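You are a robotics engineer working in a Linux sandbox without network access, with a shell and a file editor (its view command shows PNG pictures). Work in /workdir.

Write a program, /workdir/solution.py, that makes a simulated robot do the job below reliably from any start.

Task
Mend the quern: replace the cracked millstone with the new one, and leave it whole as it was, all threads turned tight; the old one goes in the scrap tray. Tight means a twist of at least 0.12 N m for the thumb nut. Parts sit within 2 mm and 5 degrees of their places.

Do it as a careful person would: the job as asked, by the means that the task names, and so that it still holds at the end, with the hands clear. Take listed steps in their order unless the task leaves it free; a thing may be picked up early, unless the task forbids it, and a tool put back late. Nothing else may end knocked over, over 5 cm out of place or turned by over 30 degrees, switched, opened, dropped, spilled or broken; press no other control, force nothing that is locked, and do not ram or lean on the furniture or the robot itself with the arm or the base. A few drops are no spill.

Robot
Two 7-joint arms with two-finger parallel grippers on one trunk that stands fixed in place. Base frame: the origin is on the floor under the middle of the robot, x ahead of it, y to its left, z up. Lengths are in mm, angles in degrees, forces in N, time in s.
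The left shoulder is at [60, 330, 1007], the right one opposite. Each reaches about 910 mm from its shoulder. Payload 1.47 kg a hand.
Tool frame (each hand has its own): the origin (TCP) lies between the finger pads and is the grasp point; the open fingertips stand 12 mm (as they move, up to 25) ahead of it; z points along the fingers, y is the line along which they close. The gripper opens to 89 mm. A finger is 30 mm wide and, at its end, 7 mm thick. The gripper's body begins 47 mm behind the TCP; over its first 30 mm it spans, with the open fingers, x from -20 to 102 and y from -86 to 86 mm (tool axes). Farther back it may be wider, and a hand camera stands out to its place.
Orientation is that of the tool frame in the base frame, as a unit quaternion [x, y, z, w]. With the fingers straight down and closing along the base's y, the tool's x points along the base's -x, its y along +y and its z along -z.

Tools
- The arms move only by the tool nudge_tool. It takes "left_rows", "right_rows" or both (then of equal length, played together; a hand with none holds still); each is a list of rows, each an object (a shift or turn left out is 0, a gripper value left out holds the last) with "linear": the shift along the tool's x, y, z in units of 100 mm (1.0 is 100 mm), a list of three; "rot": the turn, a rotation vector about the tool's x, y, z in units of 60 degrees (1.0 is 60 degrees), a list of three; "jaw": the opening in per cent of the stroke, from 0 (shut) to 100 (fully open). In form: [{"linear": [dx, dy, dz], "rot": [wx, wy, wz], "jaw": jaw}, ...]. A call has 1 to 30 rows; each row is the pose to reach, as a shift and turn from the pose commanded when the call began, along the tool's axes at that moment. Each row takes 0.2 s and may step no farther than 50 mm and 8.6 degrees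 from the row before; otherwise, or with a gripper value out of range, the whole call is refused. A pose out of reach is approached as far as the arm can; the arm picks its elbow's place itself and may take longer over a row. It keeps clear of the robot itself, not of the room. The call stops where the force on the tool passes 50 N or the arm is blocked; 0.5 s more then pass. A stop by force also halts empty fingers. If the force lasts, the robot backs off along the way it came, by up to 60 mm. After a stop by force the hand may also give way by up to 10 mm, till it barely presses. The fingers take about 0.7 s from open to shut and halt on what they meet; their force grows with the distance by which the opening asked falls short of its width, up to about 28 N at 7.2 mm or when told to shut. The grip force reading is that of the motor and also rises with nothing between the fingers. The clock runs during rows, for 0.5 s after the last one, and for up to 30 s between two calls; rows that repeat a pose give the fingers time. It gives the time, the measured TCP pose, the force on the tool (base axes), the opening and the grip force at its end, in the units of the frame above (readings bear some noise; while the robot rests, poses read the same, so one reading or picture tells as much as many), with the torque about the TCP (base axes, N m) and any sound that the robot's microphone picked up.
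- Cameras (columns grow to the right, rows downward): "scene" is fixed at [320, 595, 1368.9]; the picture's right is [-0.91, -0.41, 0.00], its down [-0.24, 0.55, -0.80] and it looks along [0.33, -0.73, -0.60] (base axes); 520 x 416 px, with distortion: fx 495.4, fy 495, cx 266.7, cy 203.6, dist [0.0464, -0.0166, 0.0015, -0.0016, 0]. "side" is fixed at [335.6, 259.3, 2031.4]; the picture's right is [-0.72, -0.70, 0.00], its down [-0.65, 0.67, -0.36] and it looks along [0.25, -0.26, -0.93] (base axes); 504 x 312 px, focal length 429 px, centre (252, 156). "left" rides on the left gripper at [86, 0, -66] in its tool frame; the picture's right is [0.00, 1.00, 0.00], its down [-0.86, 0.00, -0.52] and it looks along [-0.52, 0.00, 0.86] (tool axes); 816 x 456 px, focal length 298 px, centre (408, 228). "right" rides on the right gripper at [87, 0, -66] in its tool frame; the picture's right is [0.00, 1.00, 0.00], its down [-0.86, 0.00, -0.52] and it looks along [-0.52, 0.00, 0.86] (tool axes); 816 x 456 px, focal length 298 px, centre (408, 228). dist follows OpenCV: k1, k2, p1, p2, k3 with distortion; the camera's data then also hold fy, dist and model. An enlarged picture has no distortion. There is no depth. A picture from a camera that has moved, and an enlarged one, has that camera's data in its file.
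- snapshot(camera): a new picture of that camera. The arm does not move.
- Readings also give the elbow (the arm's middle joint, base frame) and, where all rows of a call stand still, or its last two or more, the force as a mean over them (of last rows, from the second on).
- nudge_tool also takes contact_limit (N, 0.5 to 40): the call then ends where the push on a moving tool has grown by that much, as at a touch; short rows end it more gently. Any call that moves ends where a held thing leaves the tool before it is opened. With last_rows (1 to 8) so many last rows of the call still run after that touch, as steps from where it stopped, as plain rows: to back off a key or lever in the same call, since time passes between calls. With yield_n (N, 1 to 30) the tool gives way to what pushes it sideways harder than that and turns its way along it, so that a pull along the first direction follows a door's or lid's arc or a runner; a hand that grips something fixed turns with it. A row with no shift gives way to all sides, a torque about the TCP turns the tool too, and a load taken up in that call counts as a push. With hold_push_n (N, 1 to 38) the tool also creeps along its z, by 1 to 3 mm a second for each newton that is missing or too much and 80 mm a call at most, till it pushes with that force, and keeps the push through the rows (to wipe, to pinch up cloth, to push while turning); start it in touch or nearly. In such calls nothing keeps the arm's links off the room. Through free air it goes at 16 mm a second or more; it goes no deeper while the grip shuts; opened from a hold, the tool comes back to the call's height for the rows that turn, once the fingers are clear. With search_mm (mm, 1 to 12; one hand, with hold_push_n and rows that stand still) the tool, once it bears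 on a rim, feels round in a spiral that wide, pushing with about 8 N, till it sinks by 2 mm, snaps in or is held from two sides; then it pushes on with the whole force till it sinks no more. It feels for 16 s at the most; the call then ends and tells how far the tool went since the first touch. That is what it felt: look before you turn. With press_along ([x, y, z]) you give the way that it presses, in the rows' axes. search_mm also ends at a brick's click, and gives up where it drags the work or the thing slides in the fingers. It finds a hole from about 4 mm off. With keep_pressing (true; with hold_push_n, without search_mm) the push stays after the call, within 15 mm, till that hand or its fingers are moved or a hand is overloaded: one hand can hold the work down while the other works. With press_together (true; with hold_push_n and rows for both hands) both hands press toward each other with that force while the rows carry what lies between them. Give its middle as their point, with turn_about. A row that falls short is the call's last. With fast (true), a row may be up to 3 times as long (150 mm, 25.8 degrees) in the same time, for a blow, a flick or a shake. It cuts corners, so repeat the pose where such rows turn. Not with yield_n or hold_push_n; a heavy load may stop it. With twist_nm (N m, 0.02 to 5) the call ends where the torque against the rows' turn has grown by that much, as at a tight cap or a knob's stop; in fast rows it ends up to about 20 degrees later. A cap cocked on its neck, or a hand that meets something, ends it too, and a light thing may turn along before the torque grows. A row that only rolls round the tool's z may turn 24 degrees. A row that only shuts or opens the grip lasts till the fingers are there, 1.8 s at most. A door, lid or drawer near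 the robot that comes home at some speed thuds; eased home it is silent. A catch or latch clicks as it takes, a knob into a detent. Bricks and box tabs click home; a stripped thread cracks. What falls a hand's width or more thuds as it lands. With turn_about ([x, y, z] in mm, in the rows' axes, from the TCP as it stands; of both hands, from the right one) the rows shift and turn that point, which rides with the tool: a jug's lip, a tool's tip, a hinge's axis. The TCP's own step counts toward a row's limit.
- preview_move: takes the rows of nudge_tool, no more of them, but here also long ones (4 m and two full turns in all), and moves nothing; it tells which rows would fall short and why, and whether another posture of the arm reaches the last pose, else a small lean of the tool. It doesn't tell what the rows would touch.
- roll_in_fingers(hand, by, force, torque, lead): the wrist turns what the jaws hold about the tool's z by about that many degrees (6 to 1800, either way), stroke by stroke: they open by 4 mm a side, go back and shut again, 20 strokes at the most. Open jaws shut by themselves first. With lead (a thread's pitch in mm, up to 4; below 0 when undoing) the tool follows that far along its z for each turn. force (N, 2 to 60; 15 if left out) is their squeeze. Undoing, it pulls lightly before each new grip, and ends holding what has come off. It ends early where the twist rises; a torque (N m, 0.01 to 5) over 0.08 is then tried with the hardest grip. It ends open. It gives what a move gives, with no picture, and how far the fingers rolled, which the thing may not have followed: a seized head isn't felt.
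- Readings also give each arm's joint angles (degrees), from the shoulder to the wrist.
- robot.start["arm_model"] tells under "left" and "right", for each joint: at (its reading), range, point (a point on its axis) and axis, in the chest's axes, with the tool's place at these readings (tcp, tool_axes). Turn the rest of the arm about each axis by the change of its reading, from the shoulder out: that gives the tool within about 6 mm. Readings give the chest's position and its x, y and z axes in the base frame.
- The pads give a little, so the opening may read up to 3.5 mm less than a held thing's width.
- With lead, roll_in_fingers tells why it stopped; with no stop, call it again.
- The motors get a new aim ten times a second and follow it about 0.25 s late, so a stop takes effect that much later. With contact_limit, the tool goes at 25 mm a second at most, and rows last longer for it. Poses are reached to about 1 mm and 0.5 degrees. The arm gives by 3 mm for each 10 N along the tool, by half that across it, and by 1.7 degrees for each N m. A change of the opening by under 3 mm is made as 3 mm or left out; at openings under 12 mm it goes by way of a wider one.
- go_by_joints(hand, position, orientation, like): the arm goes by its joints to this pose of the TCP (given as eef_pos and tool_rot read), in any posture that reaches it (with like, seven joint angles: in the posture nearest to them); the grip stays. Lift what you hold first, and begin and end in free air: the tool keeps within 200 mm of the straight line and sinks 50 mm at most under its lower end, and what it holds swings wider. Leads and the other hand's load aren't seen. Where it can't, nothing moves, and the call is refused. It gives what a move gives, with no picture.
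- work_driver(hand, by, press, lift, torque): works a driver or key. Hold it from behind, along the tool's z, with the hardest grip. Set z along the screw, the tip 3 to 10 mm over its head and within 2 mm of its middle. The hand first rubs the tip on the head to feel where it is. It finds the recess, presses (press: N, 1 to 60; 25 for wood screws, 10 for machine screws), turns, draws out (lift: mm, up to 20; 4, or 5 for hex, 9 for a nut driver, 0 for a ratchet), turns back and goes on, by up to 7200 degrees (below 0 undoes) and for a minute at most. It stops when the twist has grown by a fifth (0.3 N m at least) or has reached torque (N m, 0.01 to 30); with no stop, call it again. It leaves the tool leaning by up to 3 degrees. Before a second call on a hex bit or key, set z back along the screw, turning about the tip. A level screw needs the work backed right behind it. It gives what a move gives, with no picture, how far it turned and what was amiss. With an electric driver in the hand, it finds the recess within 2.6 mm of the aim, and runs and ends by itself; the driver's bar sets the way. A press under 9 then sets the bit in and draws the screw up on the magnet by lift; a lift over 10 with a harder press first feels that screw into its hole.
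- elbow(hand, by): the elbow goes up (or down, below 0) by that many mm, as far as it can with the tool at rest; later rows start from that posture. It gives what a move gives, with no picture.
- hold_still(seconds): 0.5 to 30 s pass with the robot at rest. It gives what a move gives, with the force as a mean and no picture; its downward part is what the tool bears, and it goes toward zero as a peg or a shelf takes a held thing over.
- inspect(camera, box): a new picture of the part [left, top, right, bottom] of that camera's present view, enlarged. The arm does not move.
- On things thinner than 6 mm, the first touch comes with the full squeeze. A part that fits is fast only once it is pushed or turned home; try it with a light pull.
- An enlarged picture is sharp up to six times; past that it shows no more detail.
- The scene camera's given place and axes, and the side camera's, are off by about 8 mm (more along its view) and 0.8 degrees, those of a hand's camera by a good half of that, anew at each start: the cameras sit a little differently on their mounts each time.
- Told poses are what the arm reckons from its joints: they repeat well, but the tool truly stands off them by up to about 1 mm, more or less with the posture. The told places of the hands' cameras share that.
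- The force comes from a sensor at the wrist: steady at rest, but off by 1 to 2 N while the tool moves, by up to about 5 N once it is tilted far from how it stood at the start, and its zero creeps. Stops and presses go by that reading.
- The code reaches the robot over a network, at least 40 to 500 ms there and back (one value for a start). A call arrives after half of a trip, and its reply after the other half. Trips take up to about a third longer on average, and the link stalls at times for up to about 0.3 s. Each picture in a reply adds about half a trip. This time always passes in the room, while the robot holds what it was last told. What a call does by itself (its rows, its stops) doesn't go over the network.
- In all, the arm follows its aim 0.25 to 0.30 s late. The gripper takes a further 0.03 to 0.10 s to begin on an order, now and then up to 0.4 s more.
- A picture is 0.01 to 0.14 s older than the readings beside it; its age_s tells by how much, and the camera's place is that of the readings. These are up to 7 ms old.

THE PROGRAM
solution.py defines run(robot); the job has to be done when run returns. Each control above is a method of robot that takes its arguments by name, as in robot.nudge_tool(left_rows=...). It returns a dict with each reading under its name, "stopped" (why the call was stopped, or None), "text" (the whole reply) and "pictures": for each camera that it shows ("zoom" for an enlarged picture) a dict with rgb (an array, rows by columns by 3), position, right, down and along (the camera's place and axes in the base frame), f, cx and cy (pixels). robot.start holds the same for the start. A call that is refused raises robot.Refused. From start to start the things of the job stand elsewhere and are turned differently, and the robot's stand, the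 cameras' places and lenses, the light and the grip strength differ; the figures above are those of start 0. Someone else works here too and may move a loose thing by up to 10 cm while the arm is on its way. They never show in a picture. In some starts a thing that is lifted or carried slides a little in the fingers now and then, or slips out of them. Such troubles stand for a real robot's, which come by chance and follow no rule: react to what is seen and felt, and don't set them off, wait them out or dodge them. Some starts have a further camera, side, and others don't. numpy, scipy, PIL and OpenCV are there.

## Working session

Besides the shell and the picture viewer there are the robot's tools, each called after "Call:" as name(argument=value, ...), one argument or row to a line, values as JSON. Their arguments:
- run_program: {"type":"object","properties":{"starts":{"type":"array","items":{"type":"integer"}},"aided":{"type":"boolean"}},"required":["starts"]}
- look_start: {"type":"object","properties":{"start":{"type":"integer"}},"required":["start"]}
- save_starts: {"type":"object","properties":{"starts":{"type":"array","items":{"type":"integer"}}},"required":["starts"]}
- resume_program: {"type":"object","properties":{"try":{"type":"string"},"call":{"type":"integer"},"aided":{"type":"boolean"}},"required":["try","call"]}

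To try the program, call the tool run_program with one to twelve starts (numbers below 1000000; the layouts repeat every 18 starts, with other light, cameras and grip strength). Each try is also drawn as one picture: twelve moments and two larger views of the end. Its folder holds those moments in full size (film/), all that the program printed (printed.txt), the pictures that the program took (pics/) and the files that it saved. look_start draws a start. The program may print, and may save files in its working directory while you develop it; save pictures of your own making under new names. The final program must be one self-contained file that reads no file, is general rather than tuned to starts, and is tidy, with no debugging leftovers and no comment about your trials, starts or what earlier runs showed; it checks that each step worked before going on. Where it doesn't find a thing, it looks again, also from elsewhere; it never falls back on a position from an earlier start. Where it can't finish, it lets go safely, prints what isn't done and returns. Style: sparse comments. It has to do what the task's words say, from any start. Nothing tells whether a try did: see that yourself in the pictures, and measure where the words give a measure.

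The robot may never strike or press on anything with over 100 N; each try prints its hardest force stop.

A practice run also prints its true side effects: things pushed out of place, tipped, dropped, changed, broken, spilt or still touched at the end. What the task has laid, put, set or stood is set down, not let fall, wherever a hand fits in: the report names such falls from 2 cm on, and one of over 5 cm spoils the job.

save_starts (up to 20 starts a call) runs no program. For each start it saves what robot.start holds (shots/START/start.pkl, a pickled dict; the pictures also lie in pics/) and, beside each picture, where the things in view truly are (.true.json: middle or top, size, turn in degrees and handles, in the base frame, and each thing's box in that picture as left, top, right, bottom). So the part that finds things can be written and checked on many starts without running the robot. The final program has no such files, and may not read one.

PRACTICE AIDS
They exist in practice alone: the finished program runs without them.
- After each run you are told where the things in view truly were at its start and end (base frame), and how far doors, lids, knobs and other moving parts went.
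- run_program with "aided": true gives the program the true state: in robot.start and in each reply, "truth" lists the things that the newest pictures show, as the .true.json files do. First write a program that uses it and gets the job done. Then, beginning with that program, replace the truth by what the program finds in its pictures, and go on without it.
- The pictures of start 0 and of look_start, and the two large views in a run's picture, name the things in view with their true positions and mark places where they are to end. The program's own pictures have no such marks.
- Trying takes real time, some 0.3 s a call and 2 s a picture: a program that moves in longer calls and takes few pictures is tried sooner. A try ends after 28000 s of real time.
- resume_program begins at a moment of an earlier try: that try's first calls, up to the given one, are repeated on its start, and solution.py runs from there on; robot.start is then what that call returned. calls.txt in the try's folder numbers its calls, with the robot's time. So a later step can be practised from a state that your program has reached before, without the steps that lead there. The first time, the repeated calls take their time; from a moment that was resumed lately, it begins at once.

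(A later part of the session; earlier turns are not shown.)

```bash
cd /workdir && ls && wc -l src/*.py && cat src/a_geom.py src/b_shapes.py src/c_parts.py
```

```text
body.py
dev.py
dims.pkl
lib0.py
lib1.py
montage.py
pics
runs
shots
solution.py
src
start0
t_c.py
t_cal.py
t_col.py
t_col2.py
t_dims.py
t_dims2.py
t_dims3.py
t_dims4.py
t_find.py
t_hand.py
t_ortho.py
t_show.py
v
   84 src/a_geom.py
  107 src/b_shapes.py
   97 src/c_parts.py
  228 src/d_fit.py
  111 src/e_table.py
  136 src/f_hand.py
  232 src/g_scene.py
  170 src/h_handle.py
  193 src/i_job.py
 1358 total
"""Mend the quern: swap its cracked millstone for the new one.

Things are placed by fitting edge models to the hand cameras' pictures. The right hand does
the fine work; the left one passes it what lies beyond its reach. Units: mm, degrees, N.
"""
from functools import lru_cache

import cv2
import numpy as np
from scipy import ndimage
from scipy.optimize import least_squares
from scipy.spatial.transform import Rotation

cv2.setNumThreads(1)
UP = np.array([0.0, 0.0, 1.0])


class Failed(Exception):
    """The job can't go on."""


    """A step went wrong and has to begin anew."""


# ---------------------------------------------------------------- poses (4 x 4 matrices)

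def shift(x=0.0, y=0.0, z=0.0):
    pose = np.eye(4)
    pose[:3, 3] = x, y, z
    return pose


def turn(x=0.0, y=0.0, z=0.0):
    pose = np.eye(4)
    pose[:3, :3] = cv2.Rodrigues(np.radians([x, y, z]))[0]
    return pose


def inverse(pose):
    return np.linalg.inv(pose)


def apply(pose, points):
    return np.asarray(points) @ pose[:3, :3].T + pose[:3, 3]


def unit(vectors):
    return vectors / np.maximum(np.linalg.norm(vectors, axis=-1, keepdims=True), 1e-9)


def wrap(angle, period=360.0):
    return (angle + period / 2) % period - period / 2


def yaw_of(pose):
    return np.degrees(np.arctan2(-pose[0, 1], pose[1, 1]))


def tilt_of(pose):
    return np.degrees(np.arccos(np.clip(pose[2, 2], -1, 1)))


def apart(a, b):
    return np.linalg.norm(a[:2, 3] - b[:2, 3])


def raised(pose, by):
    return shift(z=by) @ pose


def rotation_vector(pose):
    return Rotation.from_matrix(pose[:3, :3]).as_rotvec(degrees=True)


def standing(x, y, z, yaw=0.0):
    return shift(x, y, z) @ turn(z=yaw)


def pointing_down(x, y, z, yaw, pitch=0.0):
    """Tool pose; a positive pitch lifts the camera's side and steepens its view."""
    return standing(x, y, z, yaw) @ turn(y=pitch) @ turn(y=180)


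# ---------------------------------------------------------------- shapes

def polygon(sides, start=0.0):
    angles = np.radians(start + np.arange(sides) * 360 / sides)
    return np.stack([np.cos(angles), np.sin(angles)], 1)


def rectangle(half_x, half_y):
    return np.array([[1, 1], [-1, 1], [-1, -1], [1, -1]]) * [half_x, half_y]


def rounded(half_x, half_y, radius):
    arc = polygon(16)[:5] * radius + [half_x - radius, half_y - radius]
    return np.vstack([arc, arc[::-1] * [-1, 1], -arc, arc[::-1] * [1, -1]])


def rings(outline, profile, centre):
    return np.array([np.c_[outline * scale + centre, np.full(len(outline), z)] for scale, z in profile])


def stretch(planes, points, eye, skin):
    """The shares of the ways from the points to the eye at which they enter and leave a convex body."""
    normals, offsets = planes
    room = offsets + skin - points @ normals.T
    rate = (eye - points) @ normals.T + 1e-9
    return np.where(rate < 0, room / rate, 0).max(1), np.where(rate > 0, room / rate, 1).min(1)


class Shape:
    """Convex solids, hollows in them and flat marks, with sample points along their edges."""

    def __init__(self, spacing=1.5):
        self.spacing = spacing
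        self.solids, self.corners, self.hollows, self.floors = [], [], {}, {}
        self.edges = np.zeros((0, 4, 3))    # point, direction and the normals of both faces
        self.sharp = np.zeros(0, bool)

    def add_edges(self, starts, ends, normals_a, normals_b, sharp):
        lengths = np.linalg.norm(ends - starts, axis=1)
        counts = np.maximum(np.round(lengths / self.spacing), 1).astype(int)
        rows = np.stack(np.broadcast_arrays(starts, unit(ends - starts), normals_a, normals_b), 1).repeat(counts, 0)
        way = np.concatenate([(np.arange(count) + 0.5) * length / count for count, length in zip(counts, lengths)])
        rows[:, 0] += way[:, None] * rows[:, 1]
        self.edges = np.vstack([self.edges, rows])
        self.sharp = np.r_[self.sharp, np.full(len(rows), sharp)]

    def add_walls(self, ring, facing, bottom):
        after = np.roll(ring, -1, 1)
        sides = unit(np.cross(after[:-1] - ring[:-1], ring[1:] - ring[:-1]))
        faces = [bottom * UP, *(facing * sides), UP]
        for k in range(len(ring)):
            self.add_edges(ring[k], after[k], faces[k], faces[k + 1], True)
        for k, side in enumerate(facing * sides):
            self.add_edges(ring[k], ring[k + 1], side, np.roll(side, 1, 0), ring.shape[1] <= 6)
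        normals = np.vstack([-UP, UP, *sides])
        return normals, (normals * np.vstack([ring[0, 0], ring[-1, 0], *ring[:-1]])).sum(1)

    def solid(self, outline, profile, centre=(0, 0)):
        """The outline, scaled along a profile of (scale, z) from the bottom up."""
        ring = rings(outline, profile, centre)
        self.solids.append(self.add_walls(ring, 1, -1))
        self.corners.append(ring.reshape(-1, 3))
        return self

    def hollow(self, outline, profile, through=True):
        ring, last = rings(outline, profile, (0, 0)), len(self.solids) - 1
        normals, offsets = self.add_walls(ring, -1, -1 if through else 1)
        offsets[:2] += 50 * through, 50
        self.hollows[last] = normals, offsets
        if not through:
            self.floors[last] = ring[0]
        return self

    def mark(self, outline, scale, z, centre=(0, 0), facing=1):
        ring = rings(outline, [(scale, z)], centre)[0]
        self.add_edges(ring, np.roll(ring, -1, 0), facing * UP, facing * UP, True)
        return self

    def hides(self, points, eye):
        hidden = np.zeros(len(points), bool)
        for k, planes in enumerate(self.solids):
            enter, leave = stretch(planes, points, eye, -0.2)
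            hit = enter < leave
            if k in self.hollows:
                first, last = stretch(self.hollows[k], points, eye, 0.2)
                hit &= (first > enter) | (last < leave)
            hidden |= hit
        return hidden

    def seen_edges(self, eye):
        sight = eye - self.edges[:, 0]
        front_a = (self.edges[:, 2] * sight).sum(1) > 0
        front_b = (self.edges[:, 3] * sight).sum(1) > 0
        index = np.flatnonzero((front_a != front_b) | (self.sharp & front_a))
        return index[~self.hides(self.edges[index, 0], eye)]

    def depth(self, points):
        """About how far the points lie inside (below 0: outside)."""
        def within(planes):
            return (planes[1] - points @ planes[0].T).min(1)
        return np.max([np.minimum(within(planes), -within(self.hollows[k])) if k in self.hollows else within(planes)
                       for k, planes in enumerate(self.solids)], 0)


ROUND, SMALL, HEX = polygon(40), polygon(20), polygon(6, 30)


BED_TOP, STONE_TOP, SHOULDER, SPINDLE_TOP, NUT_TOP = 66.0, 90.0, 99.0, 109.0, 123.0
TRAY_FLOOR, BOARD_TOP, THREAD_PITCH = 4.0, 8.0, 1.25
NUT_TORQUE = 0.2


def base_shape(shape):
    shape.solid(ROUND, [(68, 0), (68, 16), (55.7, 20)])
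    shape.solid(ROUND, [(55.7, 20), (55.7, 55)]).hollow(ROUND, [(51.8, 46), (51.8, 55)], through=False)
    shape.solid(ROUND, [(29, 46), (29, BED_TOP)]).solid(SMALL, [(5, BED_TOP), (5, SHOULDER)])
    return shape.solid(SMALL, [(4, SHOULDER), (4, SPINDLE_TOP - 1), (3, SPINDLE_TOP)])


def stone_shape(shape, z=0.0):
    shape.solid(ROUND, [(29, z), (29, z + 24)]).solid(HEX, [(10.4, z + 24), (10.4, z + 32)])
    shape.mark(SMALL, 5.4, z + 32).mark(SMALL, 5.4, z, facing=-1)
    return shape.mark(SMALL, 3.9, z + 24, (0, 21)).mark(SMALL, 3.9, z + 24, (0, -21))


def crank_shape(shape, z=0.0):
    shape.solid(ROUND, [(16.6, z), (16.6, z + 8)]).hollow(HEX, [(10.85, z), (10.85, z + 8)])
    shape.solid(rectangle(20.6, 6.6), [(1, z), (1, z + 7)], (34.6, 0))
    return shape.solid(SMALL, [(6, z + 7), (8.5, z + 13.5), (8.5, z + 38), (5, z + 42.6)], (49, 0))


def nut_shape(shape, z=0.0):
    shape.solid(SMALL, [(13, z), (13, z + 3.1), (12.3, z + 4)]).solid(SMALL, [(10, z + 4), (10, z + 11)])
    return shape.solid(polygon(12), [(14, z + 11), (14, z + 22), (12, z + 24)]).mark(SMALL, 4.2, z, facing=-1)


def tray_shape(shape):
    shape.solid(rounded(65, 60, 14), [(0.97, 0), (1, 26)])
    return shape.hollow(rounded(62, 57, 11), [(0.97, TRAY_FLOOR), (1, 26)], through=False)


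WHOLE_QUERN = nut_shape(crank_shape(stone_shape(base_shape(Shape()), BED_TOP), STONE_TOP), SHOULDER)

# r, b and g are log(red / green), log(blue / green) and log(green), less those of the table.
COLOURS = {
    "table": lambda r, b, g: (r < 0.05) & (abs(b + 0.1) < 0.2) & (g > -1.7),
    "board": lambda r, b, g: (abs(r - 0.2) < 0.15) & (b - g / 2 < -0.08) & (b > -0.8),
    "grey": lambda r, b, g: (abs(r - 0.17) < 0.11) & (b - g / 2 > -0.08) & (g > -0.9),
    "white": lambda r, b, g: (abs(r - 0.12) < 0.08) & (b - g / 2 > -0.08) & (g > -0.3) & (b > -0.03),
    "dark": lambda r, b, g: (r > 0.05) & (abs(g + 1.45) < 0.85),
    "brown": lambda r, b, g: (abs(r - 0.47) < 0.15) & (abs(b + 0.52) < 0.24) & (abs(g + 0.95) < 0.65),
    "brass": lambda r, b, g: (abs(r - 0.5) < 0.4) & (b < -0.9),
    "red": lambda r, b, g: (r > 0.85) & (b > -0.6),
}


class Thing:
    """Its colour shows in a patch of this radius about the middle; it repeats every period degrees."""

    def __init__(self, name, shape, colour, middle, radius, period, seat=None, grips=()):
        self.name, self.shape, self.colour = name, shape, colour
        self.middle, self.radius, self.period = np.array(middle, float), radius, period
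        self.seat, self.grips = seat, grips
        self.corners = np.vstack(shape.corners)
        self.pose = None

    @property
    def centre(self):
        return apply(self.pose, self.middle)


def fingertip(opening):
    """How far the fingertips stand ahead of the TCP."""
    return np.sqrt(55 ** 2 - (opening / 2 - 8.9) ** 2) - 30


def finger_boxes(opening):
    tip, inner = fingertip(opening), opening / 2
    return [((-x, x), (side * (inner + near), side * (inner + far)), (tip - back, tip - front))
            for side in (-1, 1)
            for x, near, far, back, front in [(15, 0.8, 7.8, 40, 0), (15, 0.8, 12.8, 70, 18), (19, 3, 38, 90, 41)]]


def finger_shape(opening):
    shape = Shape(spacing=50)
    for x, y, z in finger_boxes(opening):
        shape.solid(rectangle(x[1] + 0.5, np.ptp(y) / 2), [(1, z[0]), (1, z[1] + 0.5)], (0, np.mean(y)))
    return shape


@lru_cache(maxsize=64)
def hand_points(opening):
    """Points on the fingers, the gripper's body and its camera, in the tool frame."""
    body = [((-22, 22), (-50, 50), (-77, -47)), ((-38, 38), (-55, 55), (-220, -77)),
            ((-52, -30), (-20, 20), (-130, -85)), ((70, 112), (-22, 22), (-95, -54)),
            ((30, 80), (-10, 10), (-130, -75))]
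    points = []
    for box in finger_boxes(opening) + body:
        lines = [np.linspace(a, b, int(abs(b - a) / (4 if box[2][1] > -20 else 8)) + 2) for a, b in box]
        block = np.stack(np.meshgrid(*lines), -1).reshape(-1, 3)
        points.append(block[((block == block.min(0)) | (block == block.max(0))).sum(1) >= 2 - (box[2][1] > -60)])
    return np.vstack(points)
```

```bash
cd /workdir && cat src/d_fit.py src/e_table.py
```

```text
# ---------------------------------------------------------------- pictures and model fitting

def camera_pose(picture):
    pose = np.eye(4)
    pose[:3] = np.array([picture[key] for key in ("right", "down", "along", "position")]).T
    return pose


class View:
    """A hand camera's picture, with the hand's pose and opening at the time."""

    def __init__(self, picture, hand):
        self.hand, self.told = hand, camera_pose(picture)
        self.f, self.centre = picture["f"], np.array([picture["cx"], picture["cy"]]) - 0.5
        self.tool = self.told @ inverse(hand.camera)
        self.fingers = finger_shape(hand.opening), self.tool
        rgb = np.ascontiguousarray(picture["rgb"], np.float32)
        self.image = cv2.GaussianBlur(np.log(rgb + 25), (0, 0), 1.0)
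        red, green, blue = cv2.split(cv2.GaussianBlur(np.log(rgb + 8), (0, 0), 1.0))
        self.tints = np.dstack([red - green, blue - green, green])

    @property
    def camera(self):
        return self.told @ self.hand.mount

    def project(self, points, pose=np.eye(4)):
        local = apply(inverse(self.camera) @ pose, points)
        return self.centre + self.f * local[..., :2] / np.maximum(local[..., 2:], 1.0)

    def inside(self, pixels, margin=3):
        return ((pixels > margin) & (pixels < np.array(self.image.shape[1::-1]) - 1 - margin)).all(-1)

    def hidden(self, points, others=()):
        hidden = ~self.inside(self.project(points))
        for shape, pose in [self.fingers, *others]:
            back = inverse(pose)
            hidden |= shape.hides(apply(back, points), apply(back, self.camera[:3, 3]))
        return hidden

    def outline(self, shape, pose, others=()):
        """The model's edge points that this view shows, and their normals in the picture."""
        edges = shape.edges[shape.seen_edges(apply(inverse(pose), self.camera[:3, 3]))]
        edges = edges[~self.hidden(apply(pose, edges[:, 0]), others)]
        points = edges[:, 0]
        along = unit(self.project(points + 0.1 * edges[:, 1], pose) - self.project(points, pose))
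        return points, along[:, ::-1] * [1, -1]

    def coloured(self, colour):
        return COLOURS[colour](*np.moveaxis(self.tints - self.hand.table_tint, -1, 0))

    def clear_of(self, others=(), margin=4):
        """The pixels that show neither the fingers nor the others."""
        mask = np.ones(self.image.shape[:2], np.uint8)
        for shape, pose in [self.fingers, *others]:
            for corners in shape.corners:
                hull = cv2.convexHull(np.clip(self.project(corners, pose), -9999, 9999).astype(np.int32))
                cv2.fillConvexPoly(mask, hull, 0)
                cv2.polylines(mask, [hull], True, 0, 2 * (20 if shape is self.fingers[0] else margin))
        mask[[0, -1]], mask[:, [0, -1]] = 0, 0
        return mask > 0

    def pixels_per_mm(self, pose):
        return self.f / np.linalg.norm(pose[:3, 3] - self.camera[:3, 3])


def sample(image, pixels):
    grid = np.asarray(pixels, np.float32).reshape(-1, np.shape(pixels)[-2], 2)
    values = cv2.remap(image, grid, None, cv2.INTER_LINEAR, borderMode=cv2.BORDER_REPLICATE)
    return values.reshape(np.shape(pixels)[:-1] + image.shape[2:])


def nearest_edges(view, pixels, normals, reach):
    """Offset along each normal to the likeliest edge, and how clear that edge is (0 to 1)."""
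    reach = max(reach, 2.5)
    steps = np.arange(-np.ceil(reach) - 2, np.ceil(reach) + 3)
    line = pixels[:, None] + steps[:, None] * normals[:, None]
    along = (normals[:, ::-1] * [1, -1])[:, None] * 1.5
    profile = sum(sample(view.image, line + k * along) for k in (-1, 0, 1)) / 3
    strength = np.linalg.norm(profile[:, 2:] - profile[:, :-2], axis=2)
    before, here, after = strength[:, :-2], strength[:, 1:-1], strength[:, 2:]
    clear = here ** 2 / (here ** 2 + 0.09 ** 2) * ((here >= before) & (here >= after))
    best = np.argmax(clear * here ** 0.25 * np.exp(-(steps[2:-2] / reach) ** 2 * 1.5), 1)
    rows = np.arange(len(best))
    a, b, c = before[rows, best], here[rows, best], after[rows, best]
    return steps[2:-2][best] + np.clip((a - c) / (2 * (a - 2 * b + c) - 1e-9), -0.5, 0.5), clear[rows, best]


def match(views, shape, pose, others=(), slack=0.4):
    """Share of the model's edges that the pictures confirm."""
    good = []
    for view in views:
        points, normals = view.outline(shape, pose, others)
        if len(points) > 10:
            width = max(slack * view.pixels_per_mm(pose), 1.0)
            offset, clear = nearest_edges(view, view.project(points, pose), normals, 2 * width)
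            good.append(clear * np.exp(-(offset / width) ** 2 / 2))
    return float(np.concatenate(good).mean()) if good else 0.0


def fit(views, shape, place, spread, others=(), reaches=(3, 2, 1.4, 1, 0.7)):
    """Finds the x for which the shape at place(x) lies on the pictures' edges.

    spread is how far each element of x may be off 0; reaches are the search widths in mm.
    """
    spread = np.asarray(spread, float)
    x = np.zeros(len(spread))
    for reach in reaches:
        pose, found = place(x), []
        for view in views:
            points, normals = view.outline(shape, pose, others)
            if len(points) > 10:
                scale, pixels = view.pixels_per_mm(pose), view.project(points, pose)
                offset, clear = nearest_edges(view, pixels, normals, reach * scale)
                found.append((view, points, normals / scale, pixels + offset[:, None] * normals, clear))
        if not found:
            break

        def misses(y):
            at = place(y)
            return np.concatenate([((v.project(p, at) - q) * n).sum(1) for v, p, n, q, _ in found])

        start, miss = x.copy(), misses(x)
        slopes = np.stack([(misses(x + 0.05 * step) - miss) / 0.05 for step in np.eye(len(x))], 1)
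        clear = np.concatenate([entry[4] for entry in found])
        for width in np.array([1, 0.6, 0.4, 0.3, 0.3]) * reach:
            weights = clear / (1 + ((miss + slopes @ (x - start)) / width) ** 2) ** 2 / width ** 2
            normal = slopes.T @ (slopes * weights[:, None]) + np.diag(spread ** -2)
            x = start - np.linalg.solve(normal, slopes.T @ (weights * miss) + start / spread ** 2)
    return place(x)


def edge_field(view, blur):
    """Edge directions as doubled-angle vectors, spread over blur pixels."""
    gx = cv2.Sobel(view.image, cv2.CV_32F, 1, 0, scale=0.25)
    gy = cv2.Sobel(view.image, cv2.CV_32F, 0, 1, scale=0.25)
    xx, yy, xy = (gx * gx).sum(2), (gy * gy).sum(2), (gx * gy).sum(2)
    field = np.dstack([xx - yy, 2 * xy]) / (xx + yy + 0.1 ** 2)[..., None]
    return cv2.GaussianBlur(field, (0, 0), max(blur, 0.6))


def grid(step, *radii):
    """Offsets within these radii along x, y and z."""
    lines = [np.arange(-round(radius / step), round(radius / step) + 1) * float(step) for radius in radii]
    return np.stack(np.meshgrid(*lines, indexing="ij"), -1).reshape(-1, 3)


def scan(views, shape, poses, offsets, blur, others=(), keep=1):
    """The best of the poses, each moved by the best of the offsets."""
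    scores = np.zeros((len(poses), len(offsets)))
    for view in views:
        field = edge_field(view, blur * view.pixels_per_mm(poses[0]))
        for score, pose in zip(scores, poses):
            points, normals = view.outline(shape, pose, others)
            thin = slice(None, None, len(points) // 200 + 1)
            points, (nx, ny) = apply(pose, points[thin]), normals[thin].T
            if len(points) > 10:
                pixels = view.project(points + offsets[:, None])
                seen = (sample(field, pixels) * np.c_[nx * nx - ny * ny, 2 * nx * ny]).sum(2)
                score += (seen * view.inside(pixels)).sum(1) / (len(points) + 20)
    return [shift(*offsets[scores[k].argmax()]) @ poses[k] for k in np.argsort(-scores.max(1))[:keep]]


def refine(views, shape, pose, spread, others=(), middle=np.zeros(3), axes=np.eye(4)):
    """Fits a pose; spread gives the room for shifts along the axes, tilts about them and its own spin."""
    frame = axes.copy()
    frame[:3, 3] = apply(pose, middle)
    rest = inverse(frame) @ pose
    return fit(views, shape, lambda x: frame @ shift(*x[:3]) @ turn(*x[3:5]) @ rest @ turn(z=x[5]), spread, others)


def spins(pose, period, step=10):
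    return [pose @ turn(z=angle) for angle in np.arange(0, period, step)]


def attitudes(thing, tilts):
    for tilt in tilts:
        ways = max(round(22 * np.sin(np.radians(tilt))), 1)
        for way in np.arange(ways) * 360 / ways:
            attitude = turn(z=way) @ turn(y=tilt)
            yield from spins(attitude, thing.period if tilt == 0 or thing.period == 360 else 1, 18 if tilt else 12)


def recognise(views, thing, point, others):
    """The pose of a thing whose middle is near the point, and how well that fits the views."""
    shape, best = thing.shape, (None, 0.0)
    step = np.clip(thing.radius / 10, 2.5, 4)
    for tilts in [(0,), (90, 180), (20, 40, 57, 74, 106, 123, 140, 160)][:3 if thing.grips else 1]:
        poses = [shift(*point) @ attitude @ shift(*-thing.middle) for attitude in attitudes(thing, tilts)]
        for pose in scan(views, shape, poses, grid(step, 3 * step, 3 * step, 2 * step), 0.7 * step, others, keep=5):
            pose = refine(views, shape, pose, [5, 5, 5, 10, 10, 10], others, thing.middle)
            if thing.period == 180:
                pose = scan(views, shape, spins(pose, 180, 6), grid(1, 0, 0, 0), 0.8, others)[0]
            pose = refine(views, shape, pose, [5, 5, 5, 10, 10, 10], others, thing.middle)
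            best = max(best, (pose, match(views, shape, pose, others)), key=lambda entry: entry[1])
        if best[1] > 0.58:
            break
    return best


def sight_quern(view, pose):
    """The whole quern's pose as one view shows it, from a rough guess."""
    pose = scan([view], WHOLE_QUERN, [standing(*pose[:3, 3], yaw_of(pose))], grid(4, 40, 40, 28), 2.5)[0]
    pose = refine([view], WHOLE_QUERN, pose, [5, 5, 8, 0.1, 0.1, 0.1])
    pose = scan([view], WHOLE_QUERN, spins(pose, 360, 5), grid(1.5, 3, 3, 3), 1.2)[0]
    for _ in range(2):
        pose = refine([view], WHOLE_QUERN, pose, [5, 5, 8, 1, 1, 5], middle=70 * UP)
    return pose


def calibrate(hand, sightings, z=None):
    """Finds the camera's true place on the hand from (told camera, quern seen from it); returns the quern."""
    middle = shift(z=70)
    first = sightings[0][0] @ sightings[0][1]
    first = standing(*first[:2, 3], z or first[2, 3], yaw_of(first))
    spread = [30, 30, 0.01 if z else 30, 20, 5, 5, 5, 0.45, 0.45, 0.45]

    def solution(x):
        return shift(*x[:3]) @ first @ turn(z=x[3]), shift(*x[4:7]) @ turn(*x[7:])

    def misses(x):
        quern, mount = solution(x)
        errors = [inverse(quern @ middle) @ told @ mount @ seen @ middle for told, seen in sightings]
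        return np.concatenate([x / spread] + [np.r_[e[:3, 3] / 0.6, rotation_vector(e) / 0.4] for e in errors])

    quern, hand.mount = solution(least_squares(misses, np.zeros(10), loss="soft_l1").x)
    return quern


# ---------------------------------------------------------------- the table

def disc(radius):
    size = int(radius)
    return (np.hypot(*np.mgrid[-size:size + 1, -size:size + 1]) <= radius).astype(np.uint8)


def flat_grid(step, centre, *radii):
    points = grid(step, *radii, 0)
    return points.reshape(2 * round(radii[0] / step) + 1, -1, 3) + [centre[0], centre[1], 0]


def table_height(views):
    """The level at which two views show the same pattern; the things on the table raise it a little."""
    cells, levels, costs = flat_grid(6, (650, 0), 300, 700), np.arange(600, 900, 4.0), []
    layers = [np.dstack([view.tints, view.clear_of()]).astype(np.float32) for view in views]
    for z in levels:
        first, second = (sample(layer, view.project(cells + z * UP)) for view, layer in zip(views, layers))
        gaps = (first - second)[(first[..., 3] > 0.99) & (second[..., 3] > 0.99), :3]
        costs.append(np.minimum(np.abs(gaps - np.median(gaps, 0)) @ [1, 0.5, 0], 0.1).mean())
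    return levels[np.argmin(ndimage.gaussian_filter1d(costs, 1.5) - ndimage.gaussian_filter1d(costs, 15))] - 10


def table_tint(view, z):
    """The commonest colour ahead of the robot."""
    points = grid(8, 200, 450, 0) + [600, 0, z]
    tints = sample(view.tints, view.project(points[~view.hidden(points)]))
    tint = np.median(tints, 0)
    for _ in range(4):
        gaps = np.linalg.norm((tints - tint) * [1, 0.5, 0.1], axis=1)
        tint = np.median(tints[gaps <= np.quantile(gaps, 0.4)], 0)
    return tint


def patches(views, thing, centre, radii, heights, ceiling=None):
    """Points where the views agree on a patch of the thing's colour and size, best first."""
    cells = flat_grid(thing.radius / 4, centre, *radii)
    inner, ring = disc(3.7).astype(np.float32), (disc(7.5) - np.pad(disc(5.5), 2)).astype(np.float32)
    layers = [np.dstack([view.coloured(thing.colour), ~(view.coloured("table") | view.coloured("board")),
                         np.ones(view.image.shape[:2])]) * view.clear_of()[..., None] for view in views]
    best, level = np.zeros((2,) + cells.shape[:2])
    for z in heights:
        total, weight = 0, 0.3
        for view, layer in zip(views, layers):
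            flat = sample(layer.astype(np.float32), view.project(cells + z * UP))
            within, around = (cv2.filter2D(flat, -1, kernel / kernel.sum()) for kernel in (inner, ring))
            clutter = (0.7 * around[..., 0] + 0.3 * around[..., 1]) / (around[..., 2] + 0.02)
            total, weight = total + within[..., 0] * (1 - clutter), weight + within[..., 2]
        score = total / weight * (True if ceiling is None else z <= ceiling(cells))
        best, level = np.maximum(best, score), np.where(score > best, z, level)
    best = cv2.GaussianBlur(best, (0, 0), 1)
    peaks = np.argwhere((best == ndimage.maximum_filter(best, 11)) & (best > 0.08))
    return [cells[i, j] + level[i, j] * UP for i, j in sorted(peaks, key=lambda peak: -best[tuple(peak)])]


class Table:
    """Where the table is bare, and how high things stand on it."""
    CELL = 2.5

    def __init__(self, z):
        self.z = z
        self.cells = flat_grid(self.CELL, (620, 0), 400, 800)
        self.bare = self.top = np.zeros(self.cells.shape[:2], bool)
        self.clutter = np.zeros(self.cells.shape[:2], np.float32)

    def chart(self, views, known):
        seen = False
        for view in views:
            clear = view.clear_of(known)
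            layers = np.dstack([view.coloured("table") & view.clear_of(), view.coloured("board") & clear, clear])
            seen = seen | (sample(layers.astype(np.float32), view.project(self.cells + self.z * UP)) > 0.5)
        bare, board = (cv2.morphologyEx(seen[..., k].astype(np.uint8), cv2.MORPH_OPEN, disc(size))
                       for k, size in ((0, 2), (1, 6)))
        labels, count = ndimage.label(bare)
        sizes = np.bincount(labels.ravel())[1:]
        self.bare = np.isin(labels, 1 + np.flatnonzero(sizes > sizes.max() / 20))
        hull = cv2.convexHull(np.argwhere(self.bare)[:, ::-1].astype(np.int32))
        self.top = cv2.fillConvexPoly(np.zeros_like(bare), hull, 1) > 0
        nearest = ndimage.distance_transform_edt(~seen.any(-1), return_distances=False, return_indices=True)
        unknown = (seen[..., 2] & ~seen[..., 0] & (board == 0))[tuple(nearest)] & self.top
        unknown &= self.heights(known, clutter=False) <= self.z
        depth = self.distance(cv2.morphologyEx(unknown.astype(np.uint8), cv2.MORPH_OPEN, disc(7)) > 0)
        self.clutter = np.where(depth > 0, np.minimum(70 + 1.3 * depth, 280), BOARD_TOP * (board > bare) * self.top)

    def distance(self, mask):
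        return cv2.distanceTransform(mask.astype(np.uint8), cv2.DIST_L2, 5) * self.CELL

    def index(self, points):
        index = np.round((points[..., :2] - self.cells[0, 0, :2]) / self.CELL).astype(np.int32)
        return np.clip(index, 0, np.array(self.bare.shape, np.int32) - 1)

    def heights(self, known, margin=0.0, clutter=True):
        """The height of what stands in each cell or within the margin of it."""
        heights = (self.z + self.clutter * clutter).astype(np.float32)
        for shape, pose in known:
            for k, corners in enumerate(shape.corners):
                layer = np.zeros_like(heights)
                for points in [corners] + ([shape.floors[k]] if k in shape.floors else []):
                    points = apply(pose, points)
                    cv2.fillConvexPoly(layer, cv2.convexHull(self.index(points)[:, ::-1].copy()), points[:, 2].max())
                heights = np.maximum(heights, layer)
        return cv2.dilate(heights, disc(margin / self.CELL))

    def at(self, layer, points):
        index = self.index(points)
        return layer[index[..., 0], index[..., 1]]

    def clearance(self, heights, points):
        return (points[:, 2] - self.at(heights, points)).min()
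```

```bash
cd /workdir && cat src/f_hand.py src/g_scene.py
```

```text
# ---------------------------------------------------------------- one arm with its hand and camera

class Hand:
    OPEN = 88.7

    def __init__(self, robot, side):
        self.robot, self.side, self.sign = robot, side, 1 if side == "left" else -1
        self.shoulder = np.add(robot.start["chest position"], robot.start["arm_model"][side]["point"][0])
        self.read(robot.start)
        self.aim = self.pose
        picture = robot.start["pictures"][side]
        self.f, self.picture_size = picture["f"], np.array(picture["rgb"].shape[1::-1])
        self.camera, self.mount = inverse(self.pose) @ camera_pose(picture), np.eye(4)
        self.table_tint = np.zeros(3)
        self.part, self.grip, self.width, self.sure = None, None, 0.0, False

    def read(self, reply):
        self.pose = shift(*reply[self.side + "_eef_pos"])
        self.pose[:3, :3] = Rotation.from_quat(reply[self.side + "_tool_rot"]).as_matrix()
        self.opening = reply[self.side + "_gripper_width"]
        wrist = self.sign * (150 + reply[self.side + "_joint angles"][6])
        self.yaw = wrist + wrap(yaw_of(self.pose) - wrist)

    def act(self, control, **arguments):
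        """Runs a control and makes sure that what was held still is; returns why it stopped."""
        reply = control(**arguments)
        self.read(reply)
        stop = reply["stopped"] or ""
        if self.part and "left the tool" in stop:
            self.read(self.robot.hold_still(seconds=1.0))
        if self.part and self.opening < self.width - 9:
            part, self.part, self.aim = self.part, None, self.pose
            raise Again(f"the {part.name} slipped out of the fingers")
        return stop

    def nudge(self, rows, **options):
        return self.act(self.robot.nudge_tool, **{self.side + "_rows": rows}, **options)

    def unwound(self, yaw):
        """The yaw as the wrist's last joint has to reach it."""
        near = self.yaw if abs(wrap(yaw - self.yaw)) < 12 else self.sign * 155
        return near + wrap(yaw - near)

    def strain(self, yaw):
        return max(abs(self.unwound(yaw) - self.sign * 155) - 130, 0) / 3 + abs(self.unwound(yaw) - self.yaw) / 90

    def overreach(self, pose):
        gap = pose[:3, 3] - 247 * pose[:3, 2] - self.shoulder
        return np.hypot(*gap[:2]) - 70 - np.sqrt(max(635 ** 2 - gap[2] ** 2, 0))

    def pulled_in(self, pose):
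        return shift(*unit((self.shoulder - pose[:3, 3])[:2]) * max(self.overreach(pose) + 10, 0)) @ pose

    def route(self, poses, step, swing=8.0):
        """Steps through the poses, turning the way round that the wrist allows."""
        def state(pose):
            yaw = self.unwound(yaw_of(pose))
            return np.r_[pose[:3, 3], yaw, rotation_vector(turn(z=-yaw) @ pose @ turn(y=180))]

        states = [state(self.aim)]
        for pose in poses:
            change = state(pose) - states[-1]
            count = int(max(np.linalg.norm(change[:3]) / step, (abs(change[3]) + 1.6 * np.linalg.norm(change[4:])) / swing)) + 1
            states += [states[-1] + change * (k + 1) / count for k in range(count)]
        return [standing(*s[:4]) @ turn(*s[4:]) @ turn(y=180) for s in states[1:]]

    def rows(self, poses):
        rows, last = [], np.zeros(3)
        for pose in poses:
            change = inverse(self.aim) @ pose
            rot = rotation_vector(change)
            last = min(rot, rot - 360 * unit(rot), key=lambda option: np.linalg.norm(option - last))
            rows.append({"linear": (change[:3, 3] / 100).tolist(), "rot": (last / 60).tolist()})
        return rows

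    def reaches(self, pose):
        rows = self.rows(self.route([raised(pose, 60), pose], 100, 25))
        return "fall short" not in self.robot.preview_move(**{self.side + "_rows": rows[-30:]})["text"]

    def move(self, poses, step=30.0, opening=None, **options):
        """Goes through the poses; returns why it stopped early, if it did."""
        route = self.route(poses, step)
        while route:
            count = 30 if abs(self.unwound(yaw_of(route[:30][-1])) - self.yaw) < 150 else 18
            leg, route = route[:count], route[count:]
            rows = self.rows(leg + leg[-1:] * (not route and len(leg) < 30))
            if opening is not None:
                rows = [dict(row, jaw=min(100 * opening / self.OPEN, 100)) for row in rows]
            stop = self.nudge(rows, **options)
            goal, error = leg[-1], inverse(leg[-1]) @ self.pose
            if "as much as was asked" in stop:
                way = unit(goal[:3, 3] - self.aim[:3, 3])
                self.aim = shift(*way * (way @ (self.pose - goal)[:3, 3])) @ goal
                return "touch"
            if stop or np.linalg.norm(error[:3, 3]) > 4 or np.linalg.norm(rotation_vector(error)) > 3:
                self.aim = self.pose
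                return stop or "short"
            # Each move lands a little off at random, so the readings only trim the reckoned aim.
            self.aim = goal @ shift(*error[:3, 3] / 4) @ turn(*rotation_vector(error) / 4)
        return ""

    def feel(self, goal, force, step=1.5):
        """Goes gently to the goal; returns how far before it something was in the way."""
        for _ in range(4):
            before = self.pose[2, 3]
            if not self.move([goal], step, contact_limit=force):
                return 0.0
            if abs(before - self.pose[2, 3]) < 1.5:
                break
        return abs(self.pose[2, 3] - goal[2, 3])

    def press(self, rows, force, **options):
        stop = self.nudge(rows, hold_push_n=force, **options)
        self.aim = self.pose
        return stop

    def set_jaws(self, opening):
        self.nudge([{"jaw": min(100 * opening / self.OPEN, 100)}])

    def roll(self, by, **options):
        stop = self.act(self.robot.roll_in_fingers, hand=self.side, by=by, force=30,
                        lead=float(np.sign(by)) * THREAD_PITCH, **options)
        self.aim = self.pose
        return stop

    def look(self, point=None, radius=0.0):
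        """A picture, enlarged to this radius about the point if there is one."""
        if point is None:
            return View(self.robot.snapshot(camera=self.side)["pictures"][self.side], self)
        local, size = apply(inverse(self.pose @ self.camera @ self.mount), point), self.picture_size
        half = np.clip(self.f * radius / max(local[2], 1) / size[1], 0.09, 0.5) * size
        centre = np.clip(size / 2 + self.f * local[:2] / max(local[2], 1), half, size - half)
        box = np.r_[centre - half, centre + half].tolist()
        return View(self.robot.inspect(camera=self.side, box=box)["pictures"]["zoom"], self)


# ---------------------------------------------------------------- knowing where things are

class Bench:
    """The things on the table, and the hands' ways to find them and to move among them."""

    def __init__(self, robot):
        self.robot = robot
        self.hands = [Hand(robot, "right"), Hand(robot, "left")]
        stone, stone_grips = stone_shape(Shape()), [(0, 0, 13)]
        self.quern = Thing("quern", base_shape(Shape()), "dark", (0, 0, 30), 66, 1)
        self.tray = Thing("scrap tray", tray_shape(Shape(3)), "white", (0, 0, 15), 62, 180)
        self.old = Thing("cracked stone", stone, "brown", (0, 0, 15), 30, 180, BED_TOP, stone_grips)
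        self.new = Thing("new stone", stone, "grey", (0, 0, 15), 30, 180, BED_TOP, stone_grips)
        self.crank = Thing("crank", crank_shape(Shape()), "red", (3, 0, 4), 17, 360, STONE_TOP, [(0, 0, 4), (49, 0, 27)])
        self.nut = Thing("thumb nut", nut_shape(Shape(1)), "brass", (0, 0, 13), 16, 30, SHOULDER, [(0, 0, 18)])
        self.things = [self.quern, self.tray, self.old, self.new, self.crank, self.nut]
        self.on_spindle = {self.old: (BED_TOP, 0), self.crank: (STONE_TOP, 0), self.nut: (SHOULDER, 0)}
        self.table = None

    @property
    def worker(self):
        return self.hands[0]

    def known(self, *left_out):
        return [(thing.shape, thing.pose) for thing in self.things if thing.pose is not None and thing not in left_out]

    def screens(self, view, thing):
        """What may hide the thing in this view."""
        hand = view.hand
        held = [(hand.part.shape, view.tool @ hand.grip)] if hand.part not in (None, thing) else []
        return self.known(thing) + held

    def place(self, thing, pose):
        """Notes a thing's pose (None: unknown); what is on the spindle goes with the quern."""
        thing.pose = pose
        if thing is self.quern:
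            for part, (height, yaw) in self.on_spindle.items():
                part.pose = None if pose is None else standing(*pose[:2, 3], self.table.z + height, yaw)

    # moving

    def travel(self, hand, goal, opening=None):
        """Goes to the goal, or as near above it as is clear. What is held is carried low."""
        for other in self.hands:
            if other is not hand:
                self.withdraw(other)
        self.cross(hand, goal, opening)

    def withdraw(self, hand):
        home = pointing_down(400, hand.sign * 360, self.table.z + 320, hand.sign * 30)
        if apart(hand.pose, home) > 20:
            self.cross(hand, home)

    def cross(self, hand, goal, opening=None):
        points = [hand_points(hand.opening), hand_points(hand.opening if opening is None else opening)]
        if hand.part:
            points.append(apply(hand.grip, hand.part.shape.edges[::2, 0]))
        points, step = np.vstack(points), 18 if hand.part else 36
        heights = self.table.heights(self.known(), margin=10)
        poses = [hand.aim] + hand.route([goal], step)
        levels = np.array([pose[2, 3] for pose in poses])
        least = levels + 10 - [self.table.clearance(heights, apply(pose, points)) for pose in poses]
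        if apart(hand.aim, goal) > 60:
            lowest = levels - [apply(pose, points)[:, 2].min() for pose in poses]
            least[1:-1] = np.maximum(least, self.table.z + lowest + (32 if hand.part else 150))[1:-1]
        least = np.maximum(least, levels * (np.isin(np.arange(len(poses)), (0, len(poses) - 1)) | (not hand.part)))
        wide = ndimage.maximum_filter1d(least, 3)
        levels = np.minimum(np.maximum.accumulate(wide), np.maximum.accumulate(wide[::-1])[::-1])
        poses = [raised(pose, level - pose[2, 3]) for pose, level in zip(poses + poses[-1:], [*levels, least[-1]])]
        stop = ""
        if poses[0][2, 3] > hand.aim[2, 3] + 3:
            stop = hand.move(poses[:1], 5, contact_limit=12) if hand.part else hand.move(poses[:1], 20)
        stop = stop or hand.move(poses[1:], step + 1, opening)
        if stop and stop != "short":
            raise Again(f"the {hand.side} hand was stopped on its way ({stop})")

    # looking

    def get_bearings(self):
        """Finds the quern and the table's height, and calibrates both hand cameras on the quern."""
        views = [View(self.robot.start["pictures"][hand.side], hand) for hand in self.hands]
        for attempt in range(4):
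            self.table = Table(table_height(views))
            for view in views:
                view.hand.table_tint = table_tint(view, self.table.z)
            for point in patches(views, self.quern, (600, 0), (250, 450), [self.table.z + 25])[:2]:
                guess = standing(point[0], point[1], self.table.z)
                if self.worker.overreach(pointing_down(*guess[:2, 3], self.table.z + 150, 0)) > 5:
                    self.hands.sort(key=lambda hand: apart(guess, shift(*hand.shoulder)))
                if self.calibrate_on(guess):
                    return
            for hand in self.hands:
                self.cross(hand, pointing_down(400 + 40 * attempt, hand.sign * 220, self.table.z + 330, 0))
            views = [hand.look() for hand in self.hands]
        raise Failed("the quern wasn't found")

    def circle(self, hand, pose):
        """Sightings of the whole quern from five sides, or None if it isn't there or was moved meanwhile."""
        sightings = []
        for k, (height, roll, x, y) in enumerate([(270, 20, -30, 0), (200, 20, 0, 30), (215, 110, 25, -25),
                                                  (195, 200, -25, 0), (215, 290, 0, -30)]):
            over = standing(*pose[:3, 3], hand.sign * roll) @ pointing_down(x, y, height, 0)
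            self.travel(hand, hand.pulled_in(over), Hand.OPEN)
            view = hand.look(pose[:3, 3] + 60 * UP, 85 if k else 130)
            before, pose = pose, sight_quern(view, pose)
            if match([view], WHOLE_QUERN, pose) < 0.42 or (k and apart(before, pose) > 25):
                return None
            sightings.append((view.told, inverse(view.camera) @ pose))
        return sightings

    def calibrate_on(self, guess):
        worker, helper = self.hands
        sightings = self.circle(worker, guess)
        if not sightings:
            return False
        pose = calibrate(worker, sightings)
        top = pointing_down(*pose[:2, 3], pose[2, 3] + NUT_TOP + fingertip(0), worker.sign * 200)
        self.travel(worker, raised(top, 22), 0)
        worker.set_jaws(0)
        touched = worker.feel(raised(top, -14), 2.5)
        z = worker.pose[2, 3] - NUT_TOP - fingertip(0)
        worker.move([raised(top, 50)])
        if not touched or abs(z - pose[2, 3]) > 14:
            return False
        self.table = Table(z)
        pose = calibrate(worker, sightings, z)
        sightings = self.circle(helper, pose)
        if not sightings:
            return False
        calibrate(helper, sightings, z)
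        self.on_spindle = {part: (part.seat, yaw_of(pose)) for part in self.on_spindle}
        self.place(self.quern, pose)
        return True

    def survey(self, attempt=0):
        """Wide views of the table; notes it if the quern or the tray has been moved."""
        hand, views = self.worker, []
        x, y = (580, 0) if self.quern.pose is None else self.quern.pose[:2, 3]
        for dx, dy, roll in [[(-160, 230, 10), (-160, -170, 10), (0, -60, 90)],
                             [(40, 260, 90), (40, -150, 270), (-200, 0, 10)],
                             [(-100, -220, 300), (-100, 330, 70), (60, 0, 180)]][attempt % 3]:
            pose = pointing_down(max(x + dx, 390), y + hand.sign * dy, self.table.z + 310, hand.sign * roll, 10)
            self.travel(hand, hand.pulled_in(pose), None if hand.part else Hand.OPEN)
            views.append(hand.look())
        for thing in (self.quern, self.tray):
            if thing.pose is not None and match(views, thing.shape, thing.pose, self.screens(views[0], thing), 2) < 0.3:
                self.place(thing, None)
        self.table.chart(views, self.known())
        return views

    def ceiling(self, cells):
        return self.table.at(self.table.heights(self.known(), margin=25, clutter=False), cells) + 45

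    def find(self, *things):
        """Searches the whole table for these things, and for the quern and the tray if they are missing."""
        for attempt in range(4):
            views = self.survey(attempt)
            wanted = [thing for thing in dict.fromkeys((self.quern, self.tray) + things) if thing.pose is None]
            for thing in wanted:
                heights = self.table.z + (np.arange(5, 150, 10) if thing.grips else thing.middle[2:])
                for point in patches(views, thing, (600, 0), (320, 700), heights, self.ceiling)[:3]:
                    if thing.pose is None and self.table.at(self.table.top, point):
                        self.examine(thing, point, attempt)
            self.table.chart(views, self.known())
            missing = [thing.name for thing in wanted if thing.pose is None]
            if not missing:
                return
        raise Failed(f"the {' and the '.join(missing)} can't be found")

    def examine(self, thing, point, attempt=0):
        """Takes two close views of the place and notes the thing's pose if it is there."""
        over = pointing_down(*point + (55 + thing.radius) * UP, 0)
        hand = min(self.hands, key=lambda hand: max(hand.overreach(over), 0))
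        hand = self.worker if self.worker.part else hand
        if hand.overreach(over) > 90:
            return
        views = []
        for roll in (30, 120) if attempt % 2 == 0 else (290, 200):
            self.travel(hand, hand.pulled_in(over @ turn(z=-hand.sign * roll)), None if hand.part else Hand.OPEN)
            views.append(hand.look(point, thing.radius + 45))
        heights = point[2] + (np.arange(-28, 29, 4) if thing.grips else np.zeros(1))
        for near in patches(views, thing, point, (2.5 * thing.radius,) * 2, heights)[:1]:
            pose, quality = recognise(views, thing, near, self.screens(views[0], thing))
            if quality > 0.42 and self.possible(thing, pose):
                self.place(thing, pose if thing.grips else standing(*pose[:2, 3], self.table.z, yaw_of(pose)))

    def possible(self, thing, pose):
        points = apply(pose, thing.shape.edges[::5, 0])
        return points[:, 2].min() > self.table.z - 5 and all(
            shape.depth(apply(inverse(at), points)).max() < 4 for shape, at in self.known(thing))

    def confirm(self, view, thing):
        """Refines a thing's pose from the view; it has to be about where it was."""
        others, shape = self.screens(view, thing), thing.shape
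        if thing in self.on_spindle:
            pose = scan([view], shape, spins(thing.pose, thing.period), grid(1, 0, 0, 12), 1, others)[0]
            pose = refine([view], shape, pose, [0.3, 0.3, 3, 0.3, 0.3, 8], others)
        else:
            pose = scan([view], shape, [thing.pose], grid(2, 16, 16, 0), 1.5, others)[0]
            pose = refine([view], shape, pose, [5, 5, 0.05, 0.05, 0.05, min(thing.period / 20, 8)], others)
        if match([view], shape, pose, others, 0.6) < 0.4:
            self.on_spindle.pop(thing, None)
            self.place(thing, None)
            raise Again(f"the {thing.name} isn't where it was")
        if thing in self.on_spindle:
            self.on_spindle[thing] = pose[2, 3] - self.table.z, yaw_of(pose)
        self.place(thing, pose)

    def confirm_quern(self, hand):
        view = hand.look(self.quern.pose[:3, 3] + 85 * UP, 72)
        if hand.part:
            self.measure_grip(view)
        self.confirm(view, self.quern)
        return view

    def measure_grip(self, view):
        """Finds how the held part sits in the fingers."""
        hand, part = view.hand, view.hand.part
        pivot = shift(z=apply(hand.grip, part.grips[0])[2])
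        poses = [view.tool @ pivot @ turn(y=lean) @ inverse(pivot) @ hand.grip for lean in (0, -9, 9, -18, 18)]
        pose = scan([view], part.shape, poses, grid(1.5, 9, 0, 14) @ view.tool[:3, :3].T, 1.2)[0]
        pose = refine([view], part.shape, pose, [4, 0.5, 4, 1.5, 6, 8], (), part.middle, view.tool)
        axis = view.tool[:3, :3] @ hand.grip[:3, 2]
        bend = np.cross(pose[:3, 2], axis)
        if np.linalg.norm(bend) < np.radians(2.5):
            pose = shift(*pose[:3, 3]) @ turn(*np.degrees(bend)) @ shift(*-pose[:3, 3]) @ pose
            pose = refine([view], part.shape, pose, [4, 0.5, 4, 0.01, 0.01, 8], (), part.middle, view.tool)
        hand.sure = match([view], part.shape, pose) > 0.38
        if hand.sure:
            hand.grip = inverse(view.tool) @ pose
```

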